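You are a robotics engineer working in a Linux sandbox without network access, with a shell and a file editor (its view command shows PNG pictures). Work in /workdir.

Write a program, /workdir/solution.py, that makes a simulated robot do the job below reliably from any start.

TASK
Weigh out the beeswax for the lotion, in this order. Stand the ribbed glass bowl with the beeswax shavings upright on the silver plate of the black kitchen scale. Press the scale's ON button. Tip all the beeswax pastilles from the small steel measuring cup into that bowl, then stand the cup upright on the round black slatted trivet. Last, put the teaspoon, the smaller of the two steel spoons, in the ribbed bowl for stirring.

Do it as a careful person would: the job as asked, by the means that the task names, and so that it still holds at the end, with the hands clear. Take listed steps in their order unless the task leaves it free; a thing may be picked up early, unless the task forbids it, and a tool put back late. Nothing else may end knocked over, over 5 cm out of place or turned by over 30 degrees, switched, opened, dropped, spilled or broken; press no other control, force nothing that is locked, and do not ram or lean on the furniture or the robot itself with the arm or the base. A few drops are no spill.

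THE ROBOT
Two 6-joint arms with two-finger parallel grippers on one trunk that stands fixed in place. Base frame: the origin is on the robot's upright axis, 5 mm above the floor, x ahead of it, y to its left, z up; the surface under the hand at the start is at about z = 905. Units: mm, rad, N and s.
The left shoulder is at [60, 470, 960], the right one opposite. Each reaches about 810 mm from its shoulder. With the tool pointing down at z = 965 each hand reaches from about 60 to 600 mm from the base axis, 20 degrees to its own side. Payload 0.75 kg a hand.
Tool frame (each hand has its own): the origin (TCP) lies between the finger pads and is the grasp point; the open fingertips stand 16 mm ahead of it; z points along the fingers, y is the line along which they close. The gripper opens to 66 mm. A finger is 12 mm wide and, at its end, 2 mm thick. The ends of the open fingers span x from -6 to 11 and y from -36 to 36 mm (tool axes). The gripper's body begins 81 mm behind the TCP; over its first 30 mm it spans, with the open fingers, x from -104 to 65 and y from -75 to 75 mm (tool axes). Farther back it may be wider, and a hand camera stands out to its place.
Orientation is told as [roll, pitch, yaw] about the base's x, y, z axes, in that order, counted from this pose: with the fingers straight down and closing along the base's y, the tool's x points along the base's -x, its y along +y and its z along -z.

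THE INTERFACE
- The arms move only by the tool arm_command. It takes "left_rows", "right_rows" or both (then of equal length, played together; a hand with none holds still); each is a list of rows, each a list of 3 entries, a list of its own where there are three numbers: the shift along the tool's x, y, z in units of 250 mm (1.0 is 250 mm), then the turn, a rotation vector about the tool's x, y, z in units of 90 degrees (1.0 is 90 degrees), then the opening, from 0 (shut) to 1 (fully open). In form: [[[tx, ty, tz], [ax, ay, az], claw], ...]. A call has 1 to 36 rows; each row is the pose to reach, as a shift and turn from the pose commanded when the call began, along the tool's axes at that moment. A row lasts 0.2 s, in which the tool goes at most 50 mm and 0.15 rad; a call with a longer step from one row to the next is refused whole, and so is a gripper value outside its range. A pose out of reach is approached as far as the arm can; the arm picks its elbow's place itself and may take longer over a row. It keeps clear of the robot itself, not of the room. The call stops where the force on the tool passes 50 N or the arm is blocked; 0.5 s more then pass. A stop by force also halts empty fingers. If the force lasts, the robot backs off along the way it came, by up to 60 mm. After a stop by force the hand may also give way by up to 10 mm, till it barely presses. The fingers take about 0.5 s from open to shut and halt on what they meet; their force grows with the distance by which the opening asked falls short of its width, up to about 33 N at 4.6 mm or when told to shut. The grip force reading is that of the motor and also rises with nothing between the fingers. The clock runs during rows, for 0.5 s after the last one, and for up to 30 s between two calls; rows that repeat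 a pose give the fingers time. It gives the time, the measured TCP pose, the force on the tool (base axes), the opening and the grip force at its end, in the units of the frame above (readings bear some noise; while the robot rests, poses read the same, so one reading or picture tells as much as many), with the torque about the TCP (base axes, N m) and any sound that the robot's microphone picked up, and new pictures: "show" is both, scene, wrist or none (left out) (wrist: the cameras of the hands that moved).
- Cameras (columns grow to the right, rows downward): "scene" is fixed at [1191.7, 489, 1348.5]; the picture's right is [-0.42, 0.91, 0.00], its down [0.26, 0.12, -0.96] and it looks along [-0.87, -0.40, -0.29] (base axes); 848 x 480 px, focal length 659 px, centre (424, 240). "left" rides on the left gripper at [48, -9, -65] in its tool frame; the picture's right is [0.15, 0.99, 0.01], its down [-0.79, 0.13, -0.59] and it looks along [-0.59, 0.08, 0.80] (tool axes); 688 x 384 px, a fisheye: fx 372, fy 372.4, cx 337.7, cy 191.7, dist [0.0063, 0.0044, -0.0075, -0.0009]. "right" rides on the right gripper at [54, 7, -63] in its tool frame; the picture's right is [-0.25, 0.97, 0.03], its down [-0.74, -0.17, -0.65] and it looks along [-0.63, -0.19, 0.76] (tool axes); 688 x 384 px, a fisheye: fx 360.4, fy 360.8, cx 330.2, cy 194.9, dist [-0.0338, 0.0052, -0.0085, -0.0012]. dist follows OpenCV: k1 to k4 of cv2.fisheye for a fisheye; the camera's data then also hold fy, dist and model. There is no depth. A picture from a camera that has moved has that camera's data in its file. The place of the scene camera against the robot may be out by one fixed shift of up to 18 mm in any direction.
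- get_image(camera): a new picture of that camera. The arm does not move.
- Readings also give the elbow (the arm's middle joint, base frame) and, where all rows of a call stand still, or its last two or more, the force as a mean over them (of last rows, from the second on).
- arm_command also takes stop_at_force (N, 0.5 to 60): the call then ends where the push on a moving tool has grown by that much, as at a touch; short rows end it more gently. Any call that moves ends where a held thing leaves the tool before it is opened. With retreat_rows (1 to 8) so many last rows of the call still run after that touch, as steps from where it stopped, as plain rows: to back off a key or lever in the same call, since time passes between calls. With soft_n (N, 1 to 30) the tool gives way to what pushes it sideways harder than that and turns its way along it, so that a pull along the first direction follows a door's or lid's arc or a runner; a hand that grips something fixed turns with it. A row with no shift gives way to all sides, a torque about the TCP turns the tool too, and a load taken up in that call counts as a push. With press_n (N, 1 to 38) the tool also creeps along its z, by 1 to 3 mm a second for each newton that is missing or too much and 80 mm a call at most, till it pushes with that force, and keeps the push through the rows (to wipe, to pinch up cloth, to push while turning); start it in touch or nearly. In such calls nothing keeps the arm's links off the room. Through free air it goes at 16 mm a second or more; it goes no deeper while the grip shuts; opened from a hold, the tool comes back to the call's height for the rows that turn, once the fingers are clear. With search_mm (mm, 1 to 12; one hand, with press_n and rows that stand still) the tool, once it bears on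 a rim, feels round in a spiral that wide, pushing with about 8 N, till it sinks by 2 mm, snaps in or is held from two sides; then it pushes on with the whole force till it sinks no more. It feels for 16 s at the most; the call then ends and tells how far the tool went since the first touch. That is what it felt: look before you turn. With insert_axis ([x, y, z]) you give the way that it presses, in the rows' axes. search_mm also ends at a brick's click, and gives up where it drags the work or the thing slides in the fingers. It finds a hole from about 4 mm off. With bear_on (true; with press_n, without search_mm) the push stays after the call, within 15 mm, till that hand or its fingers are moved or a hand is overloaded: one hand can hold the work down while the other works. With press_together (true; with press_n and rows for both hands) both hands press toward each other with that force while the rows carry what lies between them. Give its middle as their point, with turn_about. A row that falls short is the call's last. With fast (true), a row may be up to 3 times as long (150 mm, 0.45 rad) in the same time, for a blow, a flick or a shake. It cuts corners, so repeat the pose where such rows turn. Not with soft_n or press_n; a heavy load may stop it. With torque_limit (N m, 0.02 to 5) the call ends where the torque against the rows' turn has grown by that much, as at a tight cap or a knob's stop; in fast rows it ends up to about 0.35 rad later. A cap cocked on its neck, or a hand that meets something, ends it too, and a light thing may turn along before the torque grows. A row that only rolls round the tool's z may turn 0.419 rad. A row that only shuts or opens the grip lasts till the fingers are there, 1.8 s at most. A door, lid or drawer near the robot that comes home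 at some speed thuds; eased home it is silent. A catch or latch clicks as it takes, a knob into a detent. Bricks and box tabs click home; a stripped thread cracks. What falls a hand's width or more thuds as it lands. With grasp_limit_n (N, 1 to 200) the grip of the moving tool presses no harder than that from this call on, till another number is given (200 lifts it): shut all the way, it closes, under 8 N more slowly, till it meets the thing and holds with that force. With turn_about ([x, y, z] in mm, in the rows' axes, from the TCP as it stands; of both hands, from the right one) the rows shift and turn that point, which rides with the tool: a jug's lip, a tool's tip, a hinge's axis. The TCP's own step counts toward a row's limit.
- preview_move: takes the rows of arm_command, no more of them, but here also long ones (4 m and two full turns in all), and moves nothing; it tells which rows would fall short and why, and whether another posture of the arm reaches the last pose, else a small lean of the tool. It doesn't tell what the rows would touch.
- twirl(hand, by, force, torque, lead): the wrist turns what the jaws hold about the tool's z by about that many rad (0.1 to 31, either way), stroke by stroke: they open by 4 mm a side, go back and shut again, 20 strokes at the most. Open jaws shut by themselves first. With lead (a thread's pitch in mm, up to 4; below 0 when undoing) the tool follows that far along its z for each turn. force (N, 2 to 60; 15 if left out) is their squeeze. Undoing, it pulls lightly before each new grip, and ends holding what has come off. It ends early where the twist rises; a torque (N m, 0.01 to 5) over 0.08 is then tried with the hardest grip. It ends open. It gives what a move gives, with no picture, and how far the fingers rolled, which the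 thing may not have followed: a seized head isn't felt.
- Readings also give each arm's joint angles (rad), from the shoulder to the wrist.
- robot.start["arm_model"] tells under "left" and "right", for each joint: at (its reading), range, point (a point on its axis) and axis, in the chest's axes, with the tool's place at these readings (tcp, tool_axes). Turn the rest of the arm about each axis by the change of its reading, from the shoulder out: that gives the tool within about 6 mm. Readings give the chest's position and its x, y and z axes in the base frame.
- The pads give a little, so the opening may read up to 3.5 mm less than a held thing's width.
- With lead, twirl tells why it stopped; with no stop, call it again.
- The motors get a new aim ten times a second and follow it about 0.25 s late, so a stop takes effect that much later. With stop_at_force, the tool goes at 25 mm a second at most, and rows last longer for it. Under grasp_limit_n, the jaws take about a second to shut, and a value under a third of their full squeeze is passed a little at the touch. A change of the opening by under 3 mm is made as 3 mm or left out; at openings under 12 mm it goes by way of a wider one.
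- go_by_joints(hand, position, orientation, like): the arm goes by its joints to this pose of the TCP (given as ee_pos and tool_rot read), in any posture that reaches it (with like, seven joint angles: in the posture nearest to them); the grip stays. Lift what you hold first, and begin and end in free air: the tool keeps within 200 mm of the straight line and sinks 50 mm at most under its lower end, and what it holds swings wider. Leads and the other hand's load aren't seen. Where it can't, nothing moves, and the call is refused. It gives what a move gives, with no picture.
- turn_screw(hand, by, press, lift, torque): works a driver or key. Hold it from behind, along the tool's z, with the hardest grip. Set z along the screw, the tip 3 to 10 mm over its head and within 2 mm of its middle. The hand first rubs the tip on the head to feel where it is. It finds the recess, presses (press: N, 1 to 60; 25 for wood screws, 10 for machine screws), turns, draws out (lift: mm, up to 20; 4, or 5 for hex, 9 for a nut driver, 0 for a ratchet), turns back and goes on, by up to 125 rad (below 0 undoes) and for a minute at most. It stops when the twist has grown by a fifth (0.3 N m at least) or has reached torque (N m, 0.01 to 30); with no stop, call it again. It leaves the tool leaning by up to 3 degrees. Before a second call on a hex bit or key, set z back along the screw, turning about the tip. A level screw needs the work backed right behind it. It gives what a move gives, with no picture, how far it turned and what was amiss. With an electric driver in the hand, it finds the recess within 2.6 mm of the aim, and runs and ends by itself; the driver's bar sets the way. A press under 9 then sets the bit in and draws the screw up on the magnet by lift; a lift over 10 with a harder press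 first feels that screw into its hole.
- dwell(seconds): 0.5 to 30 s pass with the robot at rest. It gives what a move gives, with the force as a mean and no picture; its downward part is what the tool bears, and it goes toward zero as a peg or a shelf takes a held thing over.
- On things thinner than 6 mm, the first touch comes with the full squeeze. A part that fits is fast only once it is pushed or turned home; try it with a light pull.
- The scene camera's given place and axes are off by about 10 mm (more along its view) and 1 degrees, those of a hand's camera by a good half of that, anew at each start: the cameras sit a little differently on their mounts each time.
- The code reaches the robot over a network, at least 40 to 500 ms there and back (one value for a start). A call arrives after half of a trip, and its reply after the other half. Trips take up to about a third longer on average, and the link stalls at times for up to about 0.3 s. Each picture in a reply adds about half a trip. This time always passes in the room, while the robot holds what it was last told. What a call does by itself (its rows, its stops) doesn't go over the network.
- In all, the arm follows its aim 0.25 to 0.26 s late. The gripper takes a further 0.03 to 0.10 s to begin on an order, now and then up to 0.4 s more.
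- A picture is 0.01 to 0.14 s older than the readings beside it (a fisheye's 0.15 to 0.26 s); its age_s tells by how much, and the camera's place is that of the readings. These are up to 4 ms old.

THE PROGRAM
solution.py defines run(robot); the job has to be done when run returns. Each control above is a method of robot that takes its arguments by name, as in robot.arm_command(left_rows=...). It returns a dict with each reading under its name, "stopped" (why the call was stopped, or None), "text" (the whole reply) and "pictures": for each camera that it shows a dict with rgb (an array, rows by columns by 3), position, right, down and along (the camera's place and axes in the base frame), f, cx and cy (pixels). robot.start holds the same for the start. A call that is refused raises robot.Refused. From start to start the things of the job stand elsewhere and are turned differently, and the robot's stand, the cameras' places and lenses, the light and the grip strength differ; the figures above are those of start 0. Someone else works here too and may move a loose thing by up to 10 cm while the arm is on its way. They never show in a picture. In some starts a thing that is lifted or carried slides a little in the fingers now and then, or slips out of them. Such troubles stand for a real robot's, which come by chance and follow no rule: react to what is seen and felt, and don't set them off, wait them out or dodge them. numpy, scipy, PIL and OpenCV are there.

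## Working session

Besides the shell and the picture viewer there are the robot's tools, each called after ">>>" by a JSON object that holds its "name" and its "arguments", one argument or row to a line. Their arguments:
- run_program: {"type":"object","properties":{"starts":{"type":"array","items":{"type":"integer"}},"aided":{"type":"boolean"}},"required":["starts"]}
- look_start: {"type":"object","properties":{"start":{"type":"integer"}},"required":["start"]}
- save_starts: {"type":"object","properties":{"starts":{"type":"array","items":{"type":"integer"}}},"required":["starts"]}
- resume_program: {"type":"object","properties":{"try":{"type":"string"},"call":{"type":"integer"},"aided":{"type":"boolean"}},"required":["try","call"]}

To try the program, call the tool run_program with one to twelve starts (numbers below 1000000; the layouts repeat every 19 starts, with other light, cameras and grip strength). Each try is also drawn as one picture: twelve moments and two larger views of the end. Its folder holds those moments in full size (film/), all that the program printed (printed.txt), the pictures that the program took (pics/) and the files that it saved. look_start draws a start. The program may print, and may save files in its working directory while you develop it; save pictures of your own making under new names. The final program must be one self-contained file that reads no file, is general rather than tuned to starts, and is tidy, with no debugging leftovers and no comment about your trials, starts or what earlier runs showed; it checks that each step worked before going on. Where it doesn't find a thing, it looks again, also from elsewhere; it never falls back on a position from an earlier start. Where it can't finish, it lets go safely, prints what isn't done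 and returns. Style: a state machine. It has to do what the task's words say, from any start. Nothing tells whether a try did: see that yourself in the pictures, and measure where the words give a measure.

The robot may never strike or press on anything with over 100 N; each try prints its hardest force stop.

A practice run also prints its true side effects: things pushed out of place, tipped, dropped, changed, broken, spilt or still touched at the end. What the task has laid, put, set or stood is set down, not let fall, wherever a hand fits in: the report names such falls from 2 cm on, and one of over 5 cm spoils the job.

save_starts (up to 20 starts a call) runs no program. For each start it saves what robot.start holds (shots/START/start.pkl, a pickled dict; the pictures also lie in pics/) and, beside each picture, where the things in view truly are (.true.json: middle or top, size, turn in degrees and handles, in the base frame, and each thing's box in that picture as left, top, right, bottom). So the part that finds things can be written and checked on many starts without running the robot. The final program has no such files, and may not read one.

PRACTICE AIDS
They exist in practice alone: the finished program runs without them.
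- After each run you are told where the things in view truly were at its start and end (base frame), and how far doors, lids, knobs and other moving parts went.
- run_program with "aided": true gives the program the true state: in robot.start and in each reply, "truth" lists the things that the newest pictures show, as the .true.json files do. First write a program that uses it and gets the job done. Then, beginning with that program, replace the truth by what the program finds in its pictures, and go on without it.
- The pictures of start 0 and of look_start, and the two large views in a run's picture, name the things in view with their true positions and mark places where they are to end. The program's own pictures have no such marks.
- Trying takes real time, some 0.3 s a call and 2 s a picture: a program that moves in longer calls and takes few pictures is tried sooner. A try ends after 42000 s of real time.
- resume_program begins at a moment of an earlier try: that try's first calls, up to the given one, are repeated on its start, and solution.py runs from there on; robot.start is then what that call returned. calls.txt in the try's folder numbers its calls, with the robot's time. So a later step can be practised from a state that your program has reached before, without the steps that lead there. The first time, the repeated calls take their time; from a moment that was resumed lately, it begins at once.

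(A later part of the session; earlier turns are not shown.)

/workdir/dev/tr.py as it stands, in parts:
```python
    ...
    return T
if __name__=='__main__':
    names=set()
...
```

```bash
cd /workdir; cat > dev/core0.py <<'E'
import time, pickle
import numpy as np
import cv2
from scipy.spatial.transform import Rotation as Rot
np.set_printoptions(precision=2, suppress=True, linewidth=200)
DOWN = np.diag([-1.0, 1.0, -1.0])
def rv(v): return Rot.from_rotvec(np.asarray(v, float)).as_matrix()
def rz(a): return rv([0, 0, a])
def ry(a): return rv([0, a, 0])
def rx(a): return rv([a, 0, 0])
def logr(R): return Rot.from_matrix(R).as_rotvec()
def tool(az, tilt, roll=0.0):
    return rz(az) @ ry(-tilt) @ DOWN @ rz(roll)
class Arm:
    def __init__(s, robot, side):
        s.robot, s.side = robot, side
        s.read(robot.start)
        s.cp, s.cR = s.p.copy(), s.R.copy()
        s.claw = 1.0
        s.sh = np.array([60, 470 if side == 'left' else -470, 960.0])
    def read(s, r):
        s.p = np.array(r[s.side + '_ee_pos'], float)
        s.R = Rot.from_euler('xyz', r[s.side + '_tool_rot']).as_matrix() @ DOWN
        s.last = r
    def move(s, p=None, R=None, claw=None, v=40, w=0.13, hold=0, **kw):
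        p = s.cp if p is None else np.array(p, float); R = s.cR if R is None else R
        if claw is not None: s.claw = claw
        d = s.cR.T @ (p - s.cp); a = logr(s.cR.T @ R)
        n = int(max(1, np.ceil(np.linalg.norm(d) / v), np.ceil(np.linalg.norm(a) / w)))
        rows = [[list(d * min(1,k / n) / 250), list(a * min(1,k / n) / (np.pi / 2)), s.claw] for k in range(1, n + 1+hold)]
        r = s.robot.arm_command(**{s.side + '_rows': rows}, **kw)
        s.cp, s.cR = p, R
        s.read(r)
        print(s.side, 't', r['time_s'], 'cmd', p, 'err', s.p - p, 'rot', np.degrees(logr(s.R @ R.T)), 'F', r[s.side + '_contact_force'], r[s.side + '_torque'], 'gap', r[s.side+'_finger_gap'], r[s.side+'_grip_force'], 'q', r[s.side + '_joint angles'], r['stopped'])
        return r
E
cat > dev/e1.py <<'E'
def run(robot):
    print([m for m in dir(robot) if not m.startswith('_')])
    T = {t['name']+('_top' if 'top' in t else ''): t for t in robot.start['truth']}
    L, Rr = Arm(robot, 'left'), Arm(robot, 'right')
    for a, sg in ((L, -1), (Rr, 1)):
        for az, claw in ((0.0,1), (0.8,1), (0.8,0)):
            az *= sg
            p = a.sh + rz(az) @ [260, 0, 290]
            a.move(p, tool(az, 0.5), claw=claw, hold=2)
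            r = robot.get_image(camera=a.side)
        print(r['text'])
        a.move(claw=1)
    for n in ('ribbed glass bowl', 'scale plate_top', 'measuring cup', 'trivet_top', 'teaspoon'):
        c = np.array(T[n].get('centre', T[n].get('top')))
        a = L if c[1] > 0 else Rr
        d = c - a.sh; az = np.arctan2(d[1], d[0])
        for dist in (200, 110):
            R = tool(az, 0.25)
            p = c - (R @ [-0.45, 0, 0.9]) * dist + [0,0,20]
            a.move(p, R, hold=2)
            r = robot.get_image(camera=a.side)
        a.move(a.sh + rz(az) @ [260, 0, 250], tool(az, 0.3))
    print(a.last['text'])
E
cat dev/core0.py dev/e1.py > solution.py
```

```text
(no output)
```

>>> {"name": "run_program", "arguments": {
  "starts": [0],
  "aided": true
}}

```text
start 0: the program ran to its end; ended at 50 s after 39 calls; force stops 0; side effects: none; picture: runs/003_start0/film.png
truly, at the start (base frame, mm): ribbed glass bowl middle [513.0, -118.0, 950.0], turned -86.0 degrees; scale plate top [456.0, 38.0, 924.0], turned -101.0 degrees; scale power button middle [393.0, 98.0, 924.0], slid to -0.0 (shut 0.0, open 2.0); measuring cup middle [672.0, 136.0, 931.0], turned 80.0 degrees; trivet top [379.0, 246.0, 923.0], turned 101.0 degrees; teaspoon middle [367.0, -95.0, 912.0], turned 10.0 degrees; pot holder middle [382.0, 483.0, 911.0], turned -111.0 degrees; spoon middle [423.0, -598.0, 914.0], turned 110.0 degrees; tea tree bottle cap middle [463.0, -327.0, 965.0], turned -95.0 degrees; lavender bottle cap middle [462.0, -286.0, 965.0], turned -67.0 degrees; tea tree oil bottle middle [463.0, -327.0, 936.0], turned -95.0 degrees; trivet middle [379.0, 246.0, 914.0], turned 101.0 degrees; lavender oil bottle middle [462.0, -286.0, 936.0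], turned -67.0 degrees; hot plate dial middle [577.0, 376.0, 972.0], turned to 0.0 degrees (shut 0.0, open 165.0); timer dial middle [540.0, -640.0, 952.0], turned to 0.0 degrees (shut 0.0, open 355.0); coconut oil bowl middle [412.0, -209.0, 939.0], turned -86.0 degrees
truly, at the end (base frame, mm): ribbed glass bowl middle [513.0, -118.0, 950.0], turned -86.0 degrees; scale plate top [456.0, 38.0, 924.0], turned -101.0 degrees; scale power button middle [393.0, 98.0, 924.0], slid to -0.0 (shut 0.0, open 2.0); measuring cup middle [672.0, 136.0, 931.0], turned 80.0 degrees; trivet top [379.0, 246.0, 923.0], turned 101.0 degrees; teaspoon middle [367.0, -95.0, 912.0], turned 10.0 degrees; coconut oil bowl middle [412.0, -209.0, 939.0], turned -86.0 degrees; lavender bottle cap middle [462.0, -286.0, 965.0], turned -67.0 degrees; tea tree bottle cap middle [463.0, -327.0, 965.0], turned -95.0 degrees; coconut oil lump middle [401.0, -197.0, 918.0]; coconut oil lump middle [426.0, -233.0, 916.0]; coconut oil lump middle [436.0, -217.0, 917.0]; lavender oil bottle middle [462.0, -286.0, 936.0], turned -67.0 degrees; tea tree oil bottle middle [463.0, -327.0, 936.0], turned -95.0 degrees; trivet middle [379.0, 246.0, 914.0], turned 101.0 degrees; pot holder middle [382.0, 483.0, 911.0], turned -111.0 degrees
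truly, parts that move: scale power button slides from 0 (shut) to 2 (open) mm: -0 at the start, -0 to -0 on the way, -0 at the end; hot plate dial turns from 0 (shut) to 165 (open) degrees: 0 at the start, 0 to 0 on the way, 0 at the end; timer dial turns from 0 (shut) to 355 (open) degrees: 0 at the start, 0 to 0 on the way, 0 at the end; scale tare button slides from 0 (shut) to 2 (open) mm: -0 at the start, -0 to -0 on the way, -0 at the end
t [ 0.38  0.11 -1.62] F [-9.2, 4.9, -3.5] [-0.21, -0.26, -0.09] gap 66.0 0.0 q [0.51, 0.745, 0.0, 0.258, 0.0, 1.895, -0.017] None
left t 34.3 cmd [ 608.4   170.71 1034.68] err [-60.9   26.99  56.52] rot [ 0.5   0.31 -1.5 ] F [-4.6, 1.5, 2.1] [0.12, 0.35, -0.06] gap 66.0 0.0 q [0.51, 0.799, 0.0, 0.211, 0.0, 1.89, -0.019] None
left t 37.5 cmd [ 288.22  345.45 1210.  ] err [-54.42  31.15  52.  ] rot [ 0.53  0.16 -0.77] F [0.0, -2.3, -8.3] [-0.07, -0.3, 0.16] gap 66.0 0.0 q [0.492, -0.476, 0.0, 1.321, 0.0, 2.005, -0.023] None
left t 39.2 cmd [ 271.19  321.7  1095.14] err [-57.69  31.8   55.96] rot [ 0.38 -0.13 -1.21] F [6.3, -3.3, 10.3] [0.16, 0.34, -0.07] gap 66.0 0.1 q [0.663, -0.654, 0.0, 1.848, -0.014, 1.702, 0.026] None
left t 41.2 cmd [ 319.7   287.64 1026.68] err [-59.5   33.76  59.62] rot [-0.24 -0.81 -1.06] F [-0.3, 0.7, 6.6] [0.14, 0.35, 0.01] gap 66.0 0.1 q [0.646, -0.534, 0.0, 2.002, -0.009, 1.41, 0.012] None
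left t 43.1 cmd [ 272.78  320.59 1210.  ] err [-61.28  34.91  54.9 ] rot [-0.08 -0.58 -1.11] F [-5.5, 2.5, -14.4] [-0.08, -0.22, 0.09] gap 66.0 0.1 q [0.661, -0.499, 0.0, 1.325, -0.016, 2.009, 0.019] None
right t 45.2 cmd [ 283.55 -196.93 1084.14] err [-0.35 -0.17  2.96] rot [-0.09 -0.57 -0.12] F [0.9, 0.0, 7.6] [-0.31, 0.33, 0.05] gap 65.8 0.0 q [0.89, -0.187, 0.0, 1.71, -0.01, 1.365, 0.007] None
right t 47.1 cmd [ 321.1  -151.06 1015.68] err [-1.6  -3.14 -1.68] rot [-0.63 -0.13 -0.11] F [-6.3, -6.1, 0.3] [-0.34, 0.32, -0.03] gap 65.8 0.0 q [0.888, 0.019, 0.0, 1.723, -0.01, 1.157, 0.005] None
right t 49.4 cmd [ 224.7  -268.82 1210.  ] err [ 1.    3.72 -9.6 ] rot [-1.47  0.28 -0.14] F [0.9, 0.7, -8.5] [0.3, -0.15, 0.07] gap 65.8 0.0 q [0.904, -0.393, 0.0, 1.506, -0.017, 1.752, 0.012] None
time_s: 49.4
left_ee_pos: [211.1, 355.9, 1266.2]
left_tool_rot: [0.006, -0.305, -0.632]
left_contact_force: [-4.1, 1.1, -14.9]
left_torque: [-0.14, -0.3, 0.1]
left_finger_gap: 66.0
left_grip_force: 0.0
left_joint angles: [0.661, -0.496, 0.0, 1.318, -0.016, 2.016, 0.021]
left_elbow: [-11.0, 525.0, 1252.0]
right_ee_pos: [225.7, -265.1, 1200.4]
right_tool_rot: [-0.013, -0.277, 0.886]
right_contact_force: [0.9, 0.7, -8.5]
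right_torque: [0.3, -0.15, 0.07]
right_finger_gap: 65.8
right_grip_force: 0.0
right_joint angles: [0.904, -0.393, 0.0, 1.506, -0.017, 1.752, 0.012]
right_elbow: [23.2, -516.9, 1260.1]
right joints allow a turn about the tool's z of: [2.967, -2.967]
chest position: [0.2, 0.1, 960.1]
chest axes: [[1.0, 0.0, 0.0], [0.0, 1.0, 0.0], [0.0, 0.0, 1.0]]
```

```bash
cd /workdir; ls runs/003_start0 runs/003_start0/*/; cat runs/003_start0/printed.txt | cut -c1-260 | head -40; cat runs/003_start0/calls.txt | cut -c1-200 | head -30
```

```text
runs/003_start0:
calls.txt
film
film.png
pics
printed.txt
solution.py

runs/003_start0/film/:
00_0s.png
01_6s.png
02_6s.png
03_13s.png
04_19s.png
05_26s.png
06_26s.png
07_33s.png
08_39s.png
09_45s.png
10_45s.png
11_50s.png

runs/003_start0/pics/:
000_left.json
000_left.png
000_right.json
000_right.png
000_scene.json
000_scene.png
002_left.json
002_left.png
004_left.json
004_left.png
007_left.json
007_left.png
010_right.json
010_right.png
013_right.json
013_right.png
015_right.json
015_right.png
019_right.json
019_right.png
021_right.json
021_right.png
025_left.json
025_left.png
027_left.json
027_left.png
031_left.json
031_left.png
033_left.json
033_left.png
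037_left.json
037_left.png
039_left.json
039_left.png
043_right.json
043_right.png
045_right.json
045_right.png
['Refused', 'start']
left t 1.8 cmd [ 320.  470. 1250.] err [ 1.3  0.1 -5.8] rot [0.1  1.26 0.05] F [0.3, -0.5, -6.1] [0.04, 0.3, 0.05] gap 66.0 0.1 q [0.0, -0.461, 0.0, 1.445, 0.0, 1.681, -0.002] None
left t 4.5 cmd [ 241.14  283.49 1250.  ] err [-3.14  2.51 -0.1 ] rot [ 0.51 -0.28  0.24] F [-4.5, 5.6, -10.3] [0.32, 0.24, 0.06] gap 66.0 0.0 q [0.817, -0.478, 0.0, 1.44, -0.019, 1.684, 0.012] None
left t 6.5 cmd [ 241.14  283.49 1250.  ] err [-3.14  1.31  0.2 ] rot [ 0.51 -0.28  0.24] F [-3.4, 6.0, -14.1] [-0.19, -0.16, -0.06] gap 0.0 25.1 q [0.819, -0.475, 0.0, 1.435, -0.019, 1.686, 0.014] None
taken
left t 8.0 cmd [ 241.14  283.49 1250.  ] err [-2.74  0.61  0.9 ] rot [ 0.46 -0.39  0.04] F [-1.1, 0.2, 2.0] [0.28, 0.16, 0.05] gap 66.0 0.0 q [0.824, -0.473, 0.0, 1.433, -0.023, 1.684, 0.014] None
right t 9.9 cmd [ 320. -470. 1250.] err [ 1.8 -0.1 -6.8] rot [ 0.    1.32 -0.17] F [0.0, -0.3, -6.7] [0.03, 0.47, 0.03] gap 66.0 0.1 q [0.0, -0.461, 0.0, 1.447, -0.002, 1.679, 0.002] None
right t 12.6 cmd [ 241.14 -283.49 1250.  ] err [-2.14 -1.91 -2.8 ] rot [-0.76  0.04 -0.21] F [-5.0, -6.5, -11.2] [-0.38, 0.26, -0.05] gap 66.0 0.1 q [0.812, -0.476, 0.0, 1.447, -0.016, 1.681, 0.007] None
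right t 14.5 cmd [ 241.14 -283.49 1250.  ] err [-2.04 -1.81 -2.7 ] rot [-0.68 -0.04 -0.22] F [-2.3, -3.8, -8.0] [-0.37, 0.28, -0.02] gap 0.0 25.6 q [0.812, -0.476, 0.0, 1.447, -0.016, 1.681, 0.007] None
taken
right t 16.9 cmd [ 241.14 -283.49 1250.  ] err [-2.24 -1.61 -2.7 ] rot [-0.68 -0.04 -0.1 ] F [0.9, -0.7, -2.6] [0.34, -0.2, 0.05] gap 65.8 0.0 q [0.815, -0.476, 0.0, 1.447, -0.017, 1.681, 0.009] None
right t 19.2 cmd [ 408.98 -198.83 1122.14] err [-2.08 -0.67 -4.34] rot [-0.45 -0.06  0.33] F [-13.2, -9.3, -12.1] [0.34, -0.3, 0.06] gap 65.8 0.1 q [0.665, 0.129, 0.0, 1.236, -0.005, 1.531, -0.003] None
right t 21.2 cmd [ 455.79 -162.46 1053.68] err [-2.49 -0.34 -3.08] rot [-0.84  0.44  0.16] F [-14.3, -11.6, -5.6] [-0.23, 0.43, 0.04] gap 65.8 0.0 q [0.665, 0.328, 0.0, 1.176, -0.007, 1.401, 0.002] None
right t 23.7 cmd [ 265.3  -310.47 1210.  ] err [ 1.9   3.37 -8.2 ] rot [-0.99  0.82  0.29] F [0.7, -0.3, -6.2] [0.27, -0.28, 0.04] gap 65.8 0.1 q [0.672, -0.393, 0.0, 1.501, -0.007, 1.756, 0.003] None
left t 26.2 cmd [ 366.98  135.11 1096.14] err [-2.48  3.09 -3.14] rot [ 0.88 -0.02  0.2 ] F [-11.5, 10.8, -7.6] [0.07, 0.13, 0.03] gap 66.0 0.1 q [0.834, 0.157, 0.0, 1.279, -0.012, 1.468, 0.007] None
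left t 28.1 cmd [ 407.04   91.41 1027.68] err [-1.34  3.99 -2.28] rot [0.97 0.13 0.24] F [-12.6, 12.7, -4.8] [0.26, 0.25, 0.06] gap 66.0 0.0 q [0.831, 0.368, 0.0, 1.199, -0.012, 1.34, 0.003] None
left t 30.6 cmd [ 235.69  278.34 1210.  ] err [ 3.01 -2.34 -9.1 ] rot [ 1.06  0.45 -0.07] F [-0.6, -2.3, -6.2] [-0.15, -0.28, 0.05] gap 66.0 0.1 q [0.833, -0.396, 0.0, 1.506, -0.009, 1.749, -0.002] None
left t 33.2 cmd [ 556.37  199.11 1103.14] err [-17.87   3.19   4.86] rot [ 0.38  0.11 -1.62] F [-9.2, 4.9, -3.5] [-0.21, -0.26, -0.09] gap 66.0 0.0 q [0.51, 0.745, 0.0, 0.258, 0.0, 1.895, -0.017] None
left t 34.3 cmd [ 608.4   170.71 1034.68] err [-60.9   26.99  56.52] rot [ 0.5   0.31 -1.5 ] F [-4.6, 1.5, 2.1] [0.12, 0.35, -0.06] gap 66.0 0.0 q [0.51, 0.799, 0.0, 0.211, 0.0, 1.89, -0.019] None
left t 37.5 cmd [ 288.22  345.45 1210.  ] err [-54.42  31.15  52.  ] rot [ 0.53  0.16 -0.77] F [0.0, -2.3, -8.3] [-0.07, -0.3, 0.16] gap 66.0 0.0 q [0.492, -0.476, 0.0, 1.321, 0.0, 2.005, -0.023] None
left t 39.2 cmd [ 271.19  321.7  1095.14] err [-57.69  31.8   55.96] rot [ 0.38 -0.13 -1.21] F [6.3, -3.3, 10.3] [0.16, 0.34, -0.07] gap 66.0 0.1 q [0.663, -0.654, 0.0, 1.848, -0.014, 1.702, 0.026] None
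left t 41.2 cmd [ 319.7   287.64 1026.68] err [-59.5   33.76  59.62] rot [-0.24 -0.81 -1.06] F [-0.3, 0.7, 6.6] [0.14, 0.35, 0.01] gap 66.0 0.1 q [0.646, -0.534, 0.0, 2.002, -0.009, 1.41, 0.012] None
left t 43.1 cmd [ 272.78  320.59 1210.  ] err [-61.28  34.91  54.9 ] rot [-0.08 -0.58 -1.11] F [-5.5, 2.5, -14.4] [-0.08, -0.22, 0.09] gap 66.0 0.1 q [0.661, -0.499, 0.0, 1.325, -0.016, 2.009, 0.019] None
right t 45.2 cmd [ 283.55 -196.93 1084.14] err [-0.35 -0.17  2.96] rot [-0.09 -0.57 -0.12] F [0.9, 0.0, 7.6] [-0.31, 0.33, 0.05] gap 65.8 0.0 q [0.89, -0.187, 0.0, 1.71, -0.01, 1.365, 0.007] None
right t 47.1 cmd [ 321.1  -151.06 1015.68] err [-1.6  -3.14 -1.68] rot [-0.63 -0.13 -0.11] F [-6.3, -6.1, 0.3] [-0.34, 0.32, -0.03] gap 65.8 0.0 q [0.888, 0.019, 0.0, 1.723, -0.01, 1.157, 0.005] None
right t 49.4 cmd [ 224.7  -268.82 1210.  ] err [ 1.    3.72 -9.6 ] rot [-1.47  0.28 -0.14] F [0.9, 0.7, -8.5] [0.3, -0.15, 0.07] gap 65.8 0.0 q [0.904, -0.393, 0.0, 1.506, -0.017, 1.752, 0.012] None
time_s: 49.4
left_ee_pos: [211.1, 355.9, 1266.2]
left_tool_rot: [0.006, -0.305, -0.632]
left_contact_force: [-4.1, 1.1, -14.9]
left_torque: [-0.14, -0.3, 0.1]
left_finger_gap: 66.0
left_grip_force: 0.0
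left_joint angles: [0.661, -0.496, 0.0, 1.318, -0.016, 2.016, 0.021]
left_elbow: [-11.0, 525.0, 1252.0]
right_ee_pos: [225.7, -265.1, 1200.4]
right_tool_rot: [-0.013, -0.277, 0.886]
right_contact_force: [0.9, 0.7, -8.5]
right_torque: [0.3, -0.15, 0.07]
right_finger_gap: 65.8
1 1.8 s arm_command
2 2.0 s get_image
3 4.5 s arm_command
4 4.7 s get_image
5 6.5 s arm_command
6 6.7 s get_image
7 8.0 s arm_command
8 9.9 s arm_command
9 10.0 s get_image
10 12.6 s arm_command
11 12.8 s get_image
12 14.5 s arm_command
13 14.7 s get_image
14 16.9 s arm_command
15 19.2 s arm_command
16 19.4 s get_image
17 21.2 s arm_command
18 21.3 s get_image
19 23.7 s arm_command
20 26.2 s arm_command
21 26.4 s get_image
22 28.1 s arm_command
23 28.3 s get_image
24 30.6 s arm_command
25 33.2 s arm_command
26 33.3 s get_image
27 34.3 s arm_command
28 34.4 s get_image
29 37.5 s arm_command
30 39.2 s arm_command
```

View /workdir/runs/003_start0/film.png

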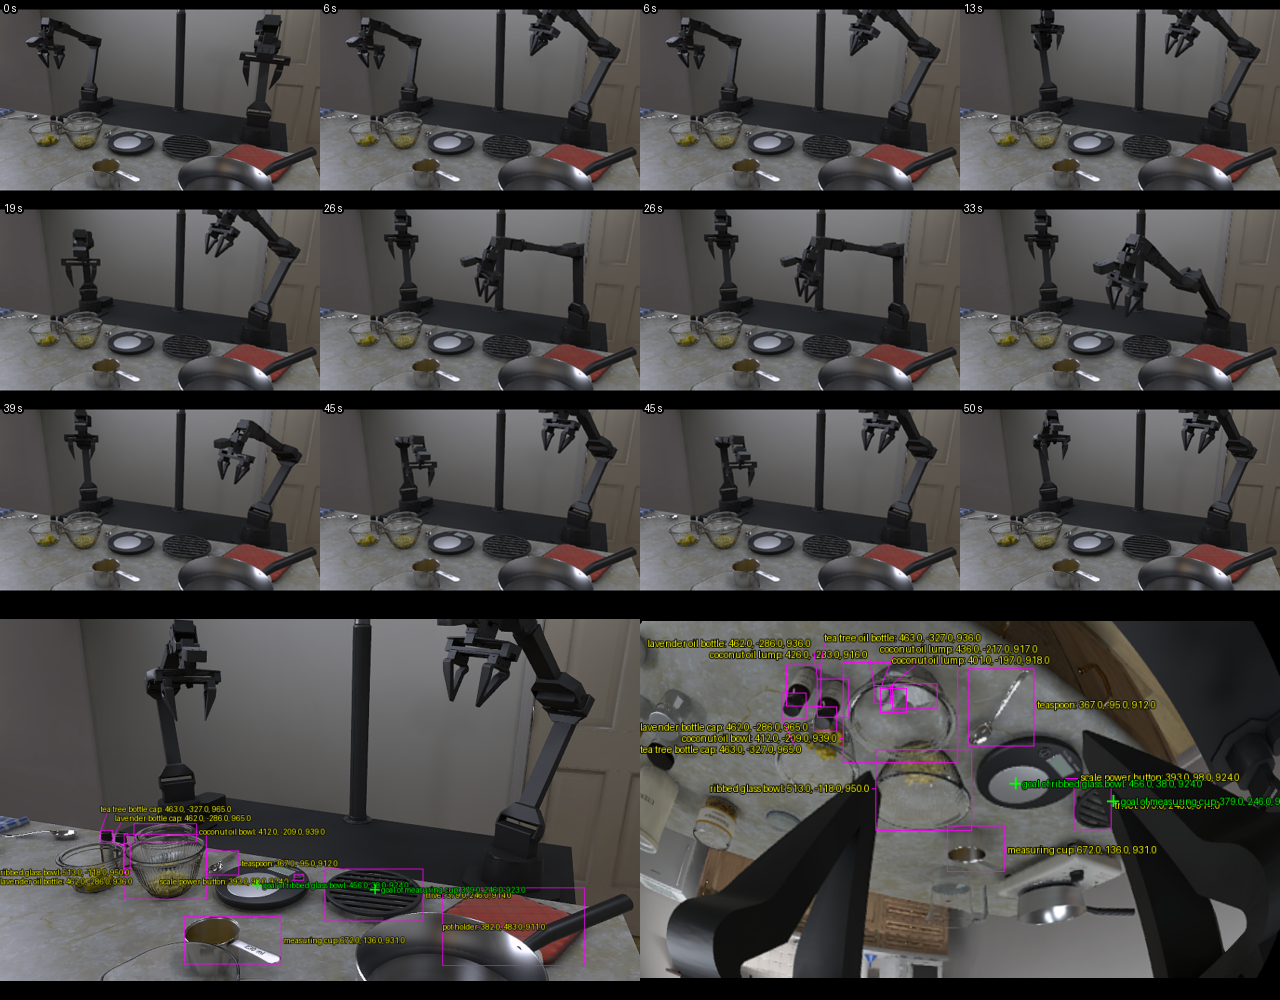

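```bash
cd /workdir; cat > dev/mont.py <<'E'
import cv2,sys,numpy as np,os
def mont(files,cols=2,scale=1.0,out='/workdir/view/m.png',labels=None):
    ims=[]
    for i,f in enumerate(files):
        im=cv2.imread(f) if isinstance(f,str) else f.copy()
        if scale!=1: im=cv2.resize(im,None,fx=scale,fy=scale,interpolation=cv2.INTER_AREA if scale<1 else cv2.INTER_CUBIC)
        lab=labels[i] if labels else (os.path.basename(f)[:-4] if isinstance(f,str) else '')
        cv2.putText(im,lab,(4,14),0,0.45,(0,255,0),1)
        ims.append(im)
    h=max(i.shape[0] for i in ims); w=max(i.shape[1] for i in ims)
    rows=(len(ims)+cols-1)//cols
    M=np.zeros((h*rows,w*cols,3),np.uint8)
    for k,im in enumerate(ims): M[k//cols*h:k//cols*h+im.shape[0],k%cols*w:k%cols*w+im.shape[1]]=im
    cv2.imwrite(out,M)
if __name__=='__main__':
    mont(sys.argv[3:],int(sys.argv[1]),float(sys.argv[2]))
E
cd runs/003_start0/pics; python3 /workdir/dev/mont.py 2 1 004*.png 007*.png 019*.png 021*.png 025*.png 027*.png 033*.png 045*.png
```

```text
(no output)
```

View /workdir/view/m.png

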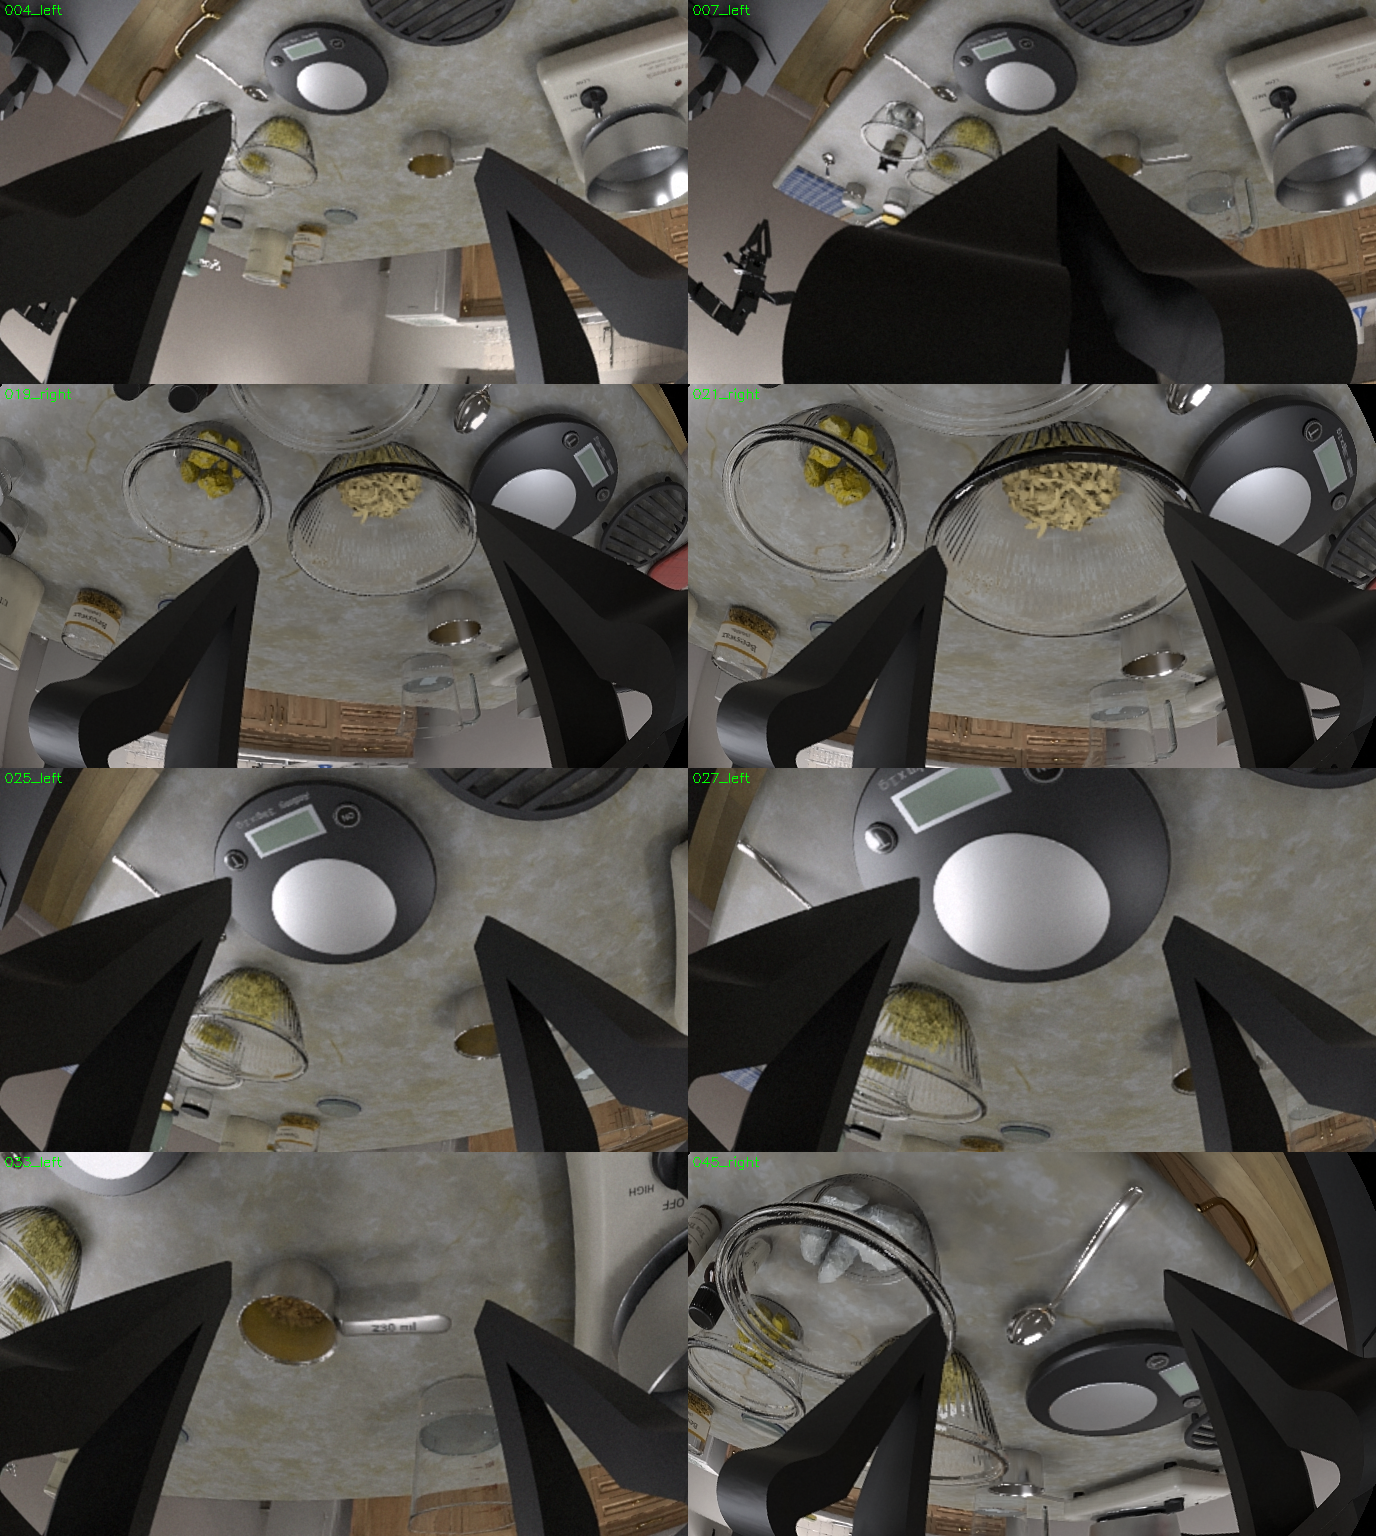

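```bash
cd /workdir; python3 dev/mont.py 4 0.55 $(for s in 1 2 3 5 7 8 9 10 11 13 15 16 17 19 20 21 22 23 38 39; do echo shots/$s/pics/000_right.png; done)
```

```text
(no output)
```

View /workdir/view/m.png

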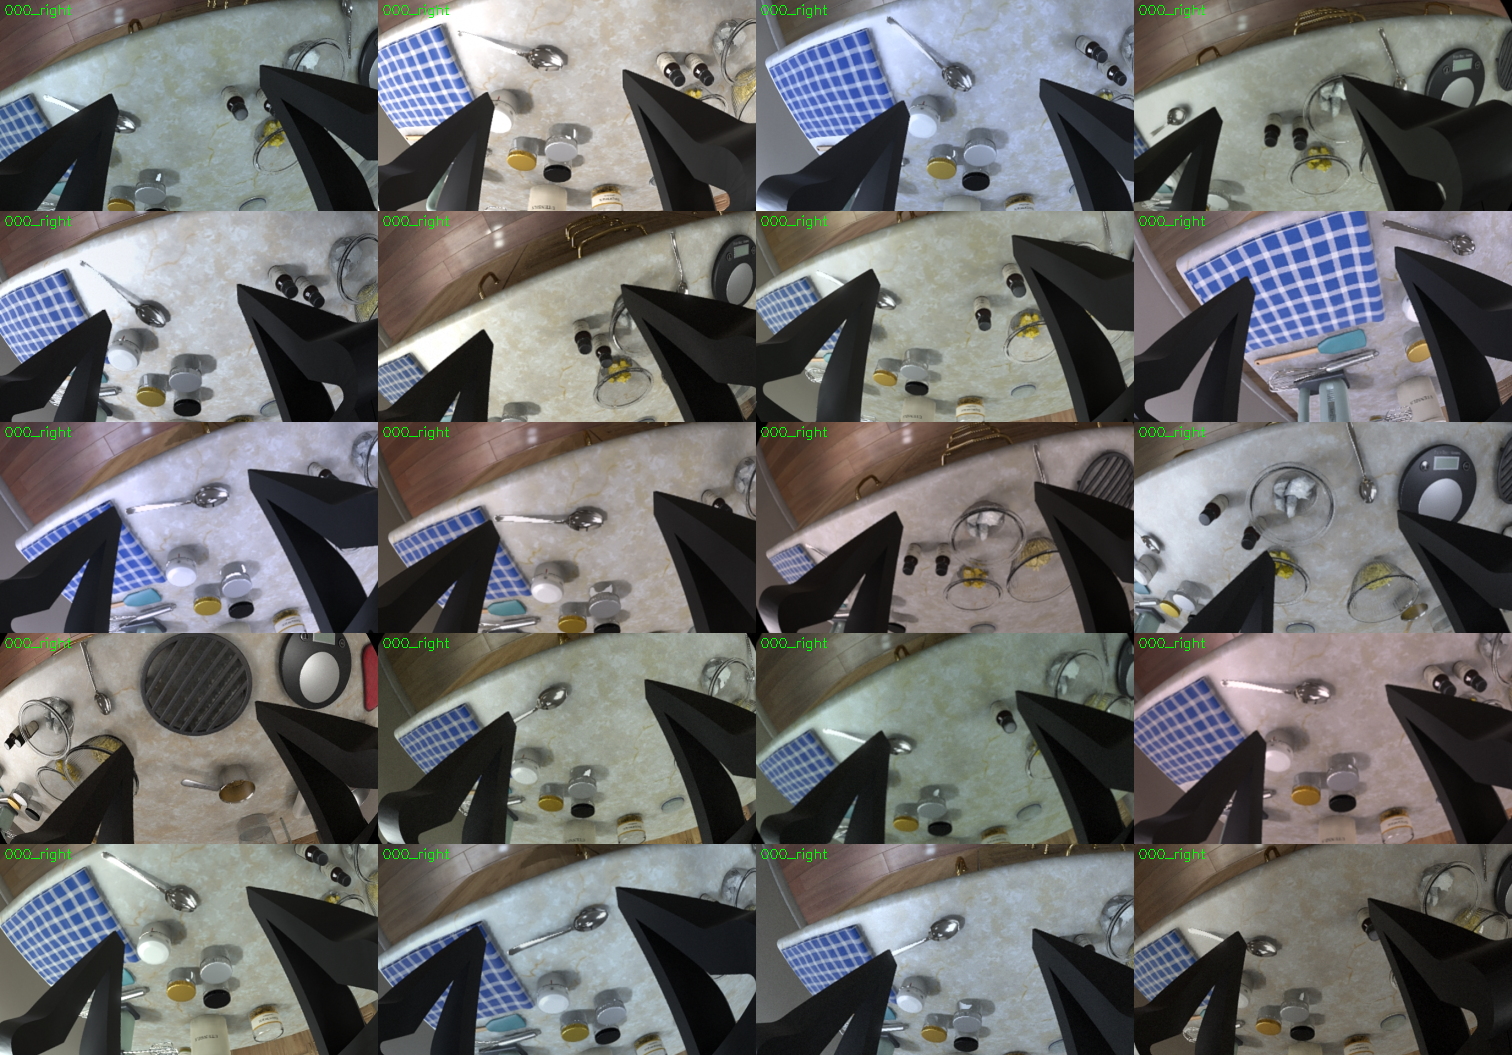

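```bash
cd /workdir; cat >> dev/core0.py <<'E'
UPPER, FORE, HAND, BEND = 305.9, 300.0, 200.0, 0.1963
QLO = np.array([-3.05, -1.815, 0.2, -3.05, -1.83, -3.05]); QHI = np.array([3.05, 1.2217, 3.1, 3.05, 2.199, 3.05])
def fk(sh, q):
    A = rz(q[0]); e = sh + A @ ry(q[1] + BEND) @ [0, 0, UPPER]
    F = A @ ry(q[1] + q[2]); w = e + F @ [0, 0, FORE]
    R = F @ rz(q[3]) @ ry(q[4]) @ rz(q[5])
    return w + R[:, 2] * HAND, R
def ik(sh, p, R):
    w = p - R[:, 2] * HAND - sh
    q0 = np.arctan2(w[1], w[0]); r = np.hypot(w[0], w[1]); d = np.linalg.norm(w)
    if d > UPPER + FORE - 4: return None
    b = np.arccos((d * d - UPPER ** 2 - FORE ** 2) / (2 * UPPER * FORE))
    u = np.arctan2(r, w[2]) - np.arctan2(FORE * np.sin(b), UPPER + FORE * np.cos(b))
    M = (rz(q0) @ ry(u + b)).T @ R
    q = np.array([q0, u - BEND, b + BEND, np.arctan2(M[1, 2], M[0, 2]), np.arccos(M[2, 2]), np.arctan2(M[2, 1], -M[2, 0])])
    return q if (q > QLO + .05).all() and (q < QHI - .05).all() else None
E
cat > dev/t2.py <<'E'
from core0 import *
d=pickle.load(open('../shots/0/start.pkl','rb'))
for h,q,p,rot in (('right',[0.904, -0.393, 1.506, -0.017, 1.752, 0.012],[225.7, -265.1, 1200.4],[-0.013, -0.277, 0.886]),('left',[-0.661, -0.496,1.318, 0.016, 2.016, -0.021],[211.1, 355.9, 1266.2],[0.006, -0.305, -0.632])):
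    sh=np.array([60,470 if h=='left' else -470,960.])
    P,R=fk(sh,q); Rm=Rot.from_euler('xyz',rot).as_matrix()@DOWN
    print(P-p,np.degrees(logr(R@Rm.T)),ik(sh,np.array(p),Rm))
E
cd dev; python3 t2.py; cd ..
cat > dev/e2.py <<'E'
def run(robot):
    T = {t['name']+('_top' if 'top' in t else ''): t for t in robot.start['truth']}
    L, Rr = Arm(robot, 'left'), Arm(robot, 'right')
    log = [('start', None, robot.start)]
    rng = np.random.default_rng(1)
    def snap(a, tag):
        r = robot.get_image(camera=a.side)
        for t in r['truth']: T[t['name']+('_top' if 'top' in t else '')] = t
        log.append((tag, a.side, {**a.last, **{k: v for k, v in r.items() if k in ('pictures', 'truth')}}))
    for a, sg in ((L, -1), (Rr, 1)):
        for az in (-0.35, 0.25, 0.85):
            az *= sg
            a.move(a.sh + rz(az) @ [300, 0, 270], tool(az, 0.1), hold=2)
            snap(a, 'survey')
        c = np.array(T['scale plate_top']['top'])
        n = 0
        for _ in range(3000):
            d = c - a.sh; az = np.arctan2(d[1], d[0])
            R = tool(az + rng.uniform(-.5, .5), rng.uniform(-0.1, 0.8), rng.choice([0, 0, 1.5, -1.5]) + rng.uniform(-.3,.3))
            p = c - (R @ [-0.42, 0, 0.9]) * rng.uniform(150, 260)
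            if p[2] < 1050 or ik(a.sh, p, R) is None or ik(a.sh,(p+a.cp)/2, a.cR@rv(logr(a.cR.T@R)/2)) is None: continue
            a.move(p, R, hold=2); snap(a, 'scale'); n += 1
            if n == 7: break
        a.move(a.sh + [240, 0, 220], tool(0, 0.1))
    pickle.dump((T, log), open('log.pkl', 'wb'))
E
cat dev/core0.py dev/e2.py > solution.py
```

```text
[ 0.16  0.43 -0.18] [0.01 0.03 0.14] [ 0.9  -0.39  1.51 -0.02  1.75  0.01]
[ 0.04  0.22 -0.54] [0.03 0.06 0.01] [-0.66 -0.5   1.32  0.02  2.02 -0.02]
```

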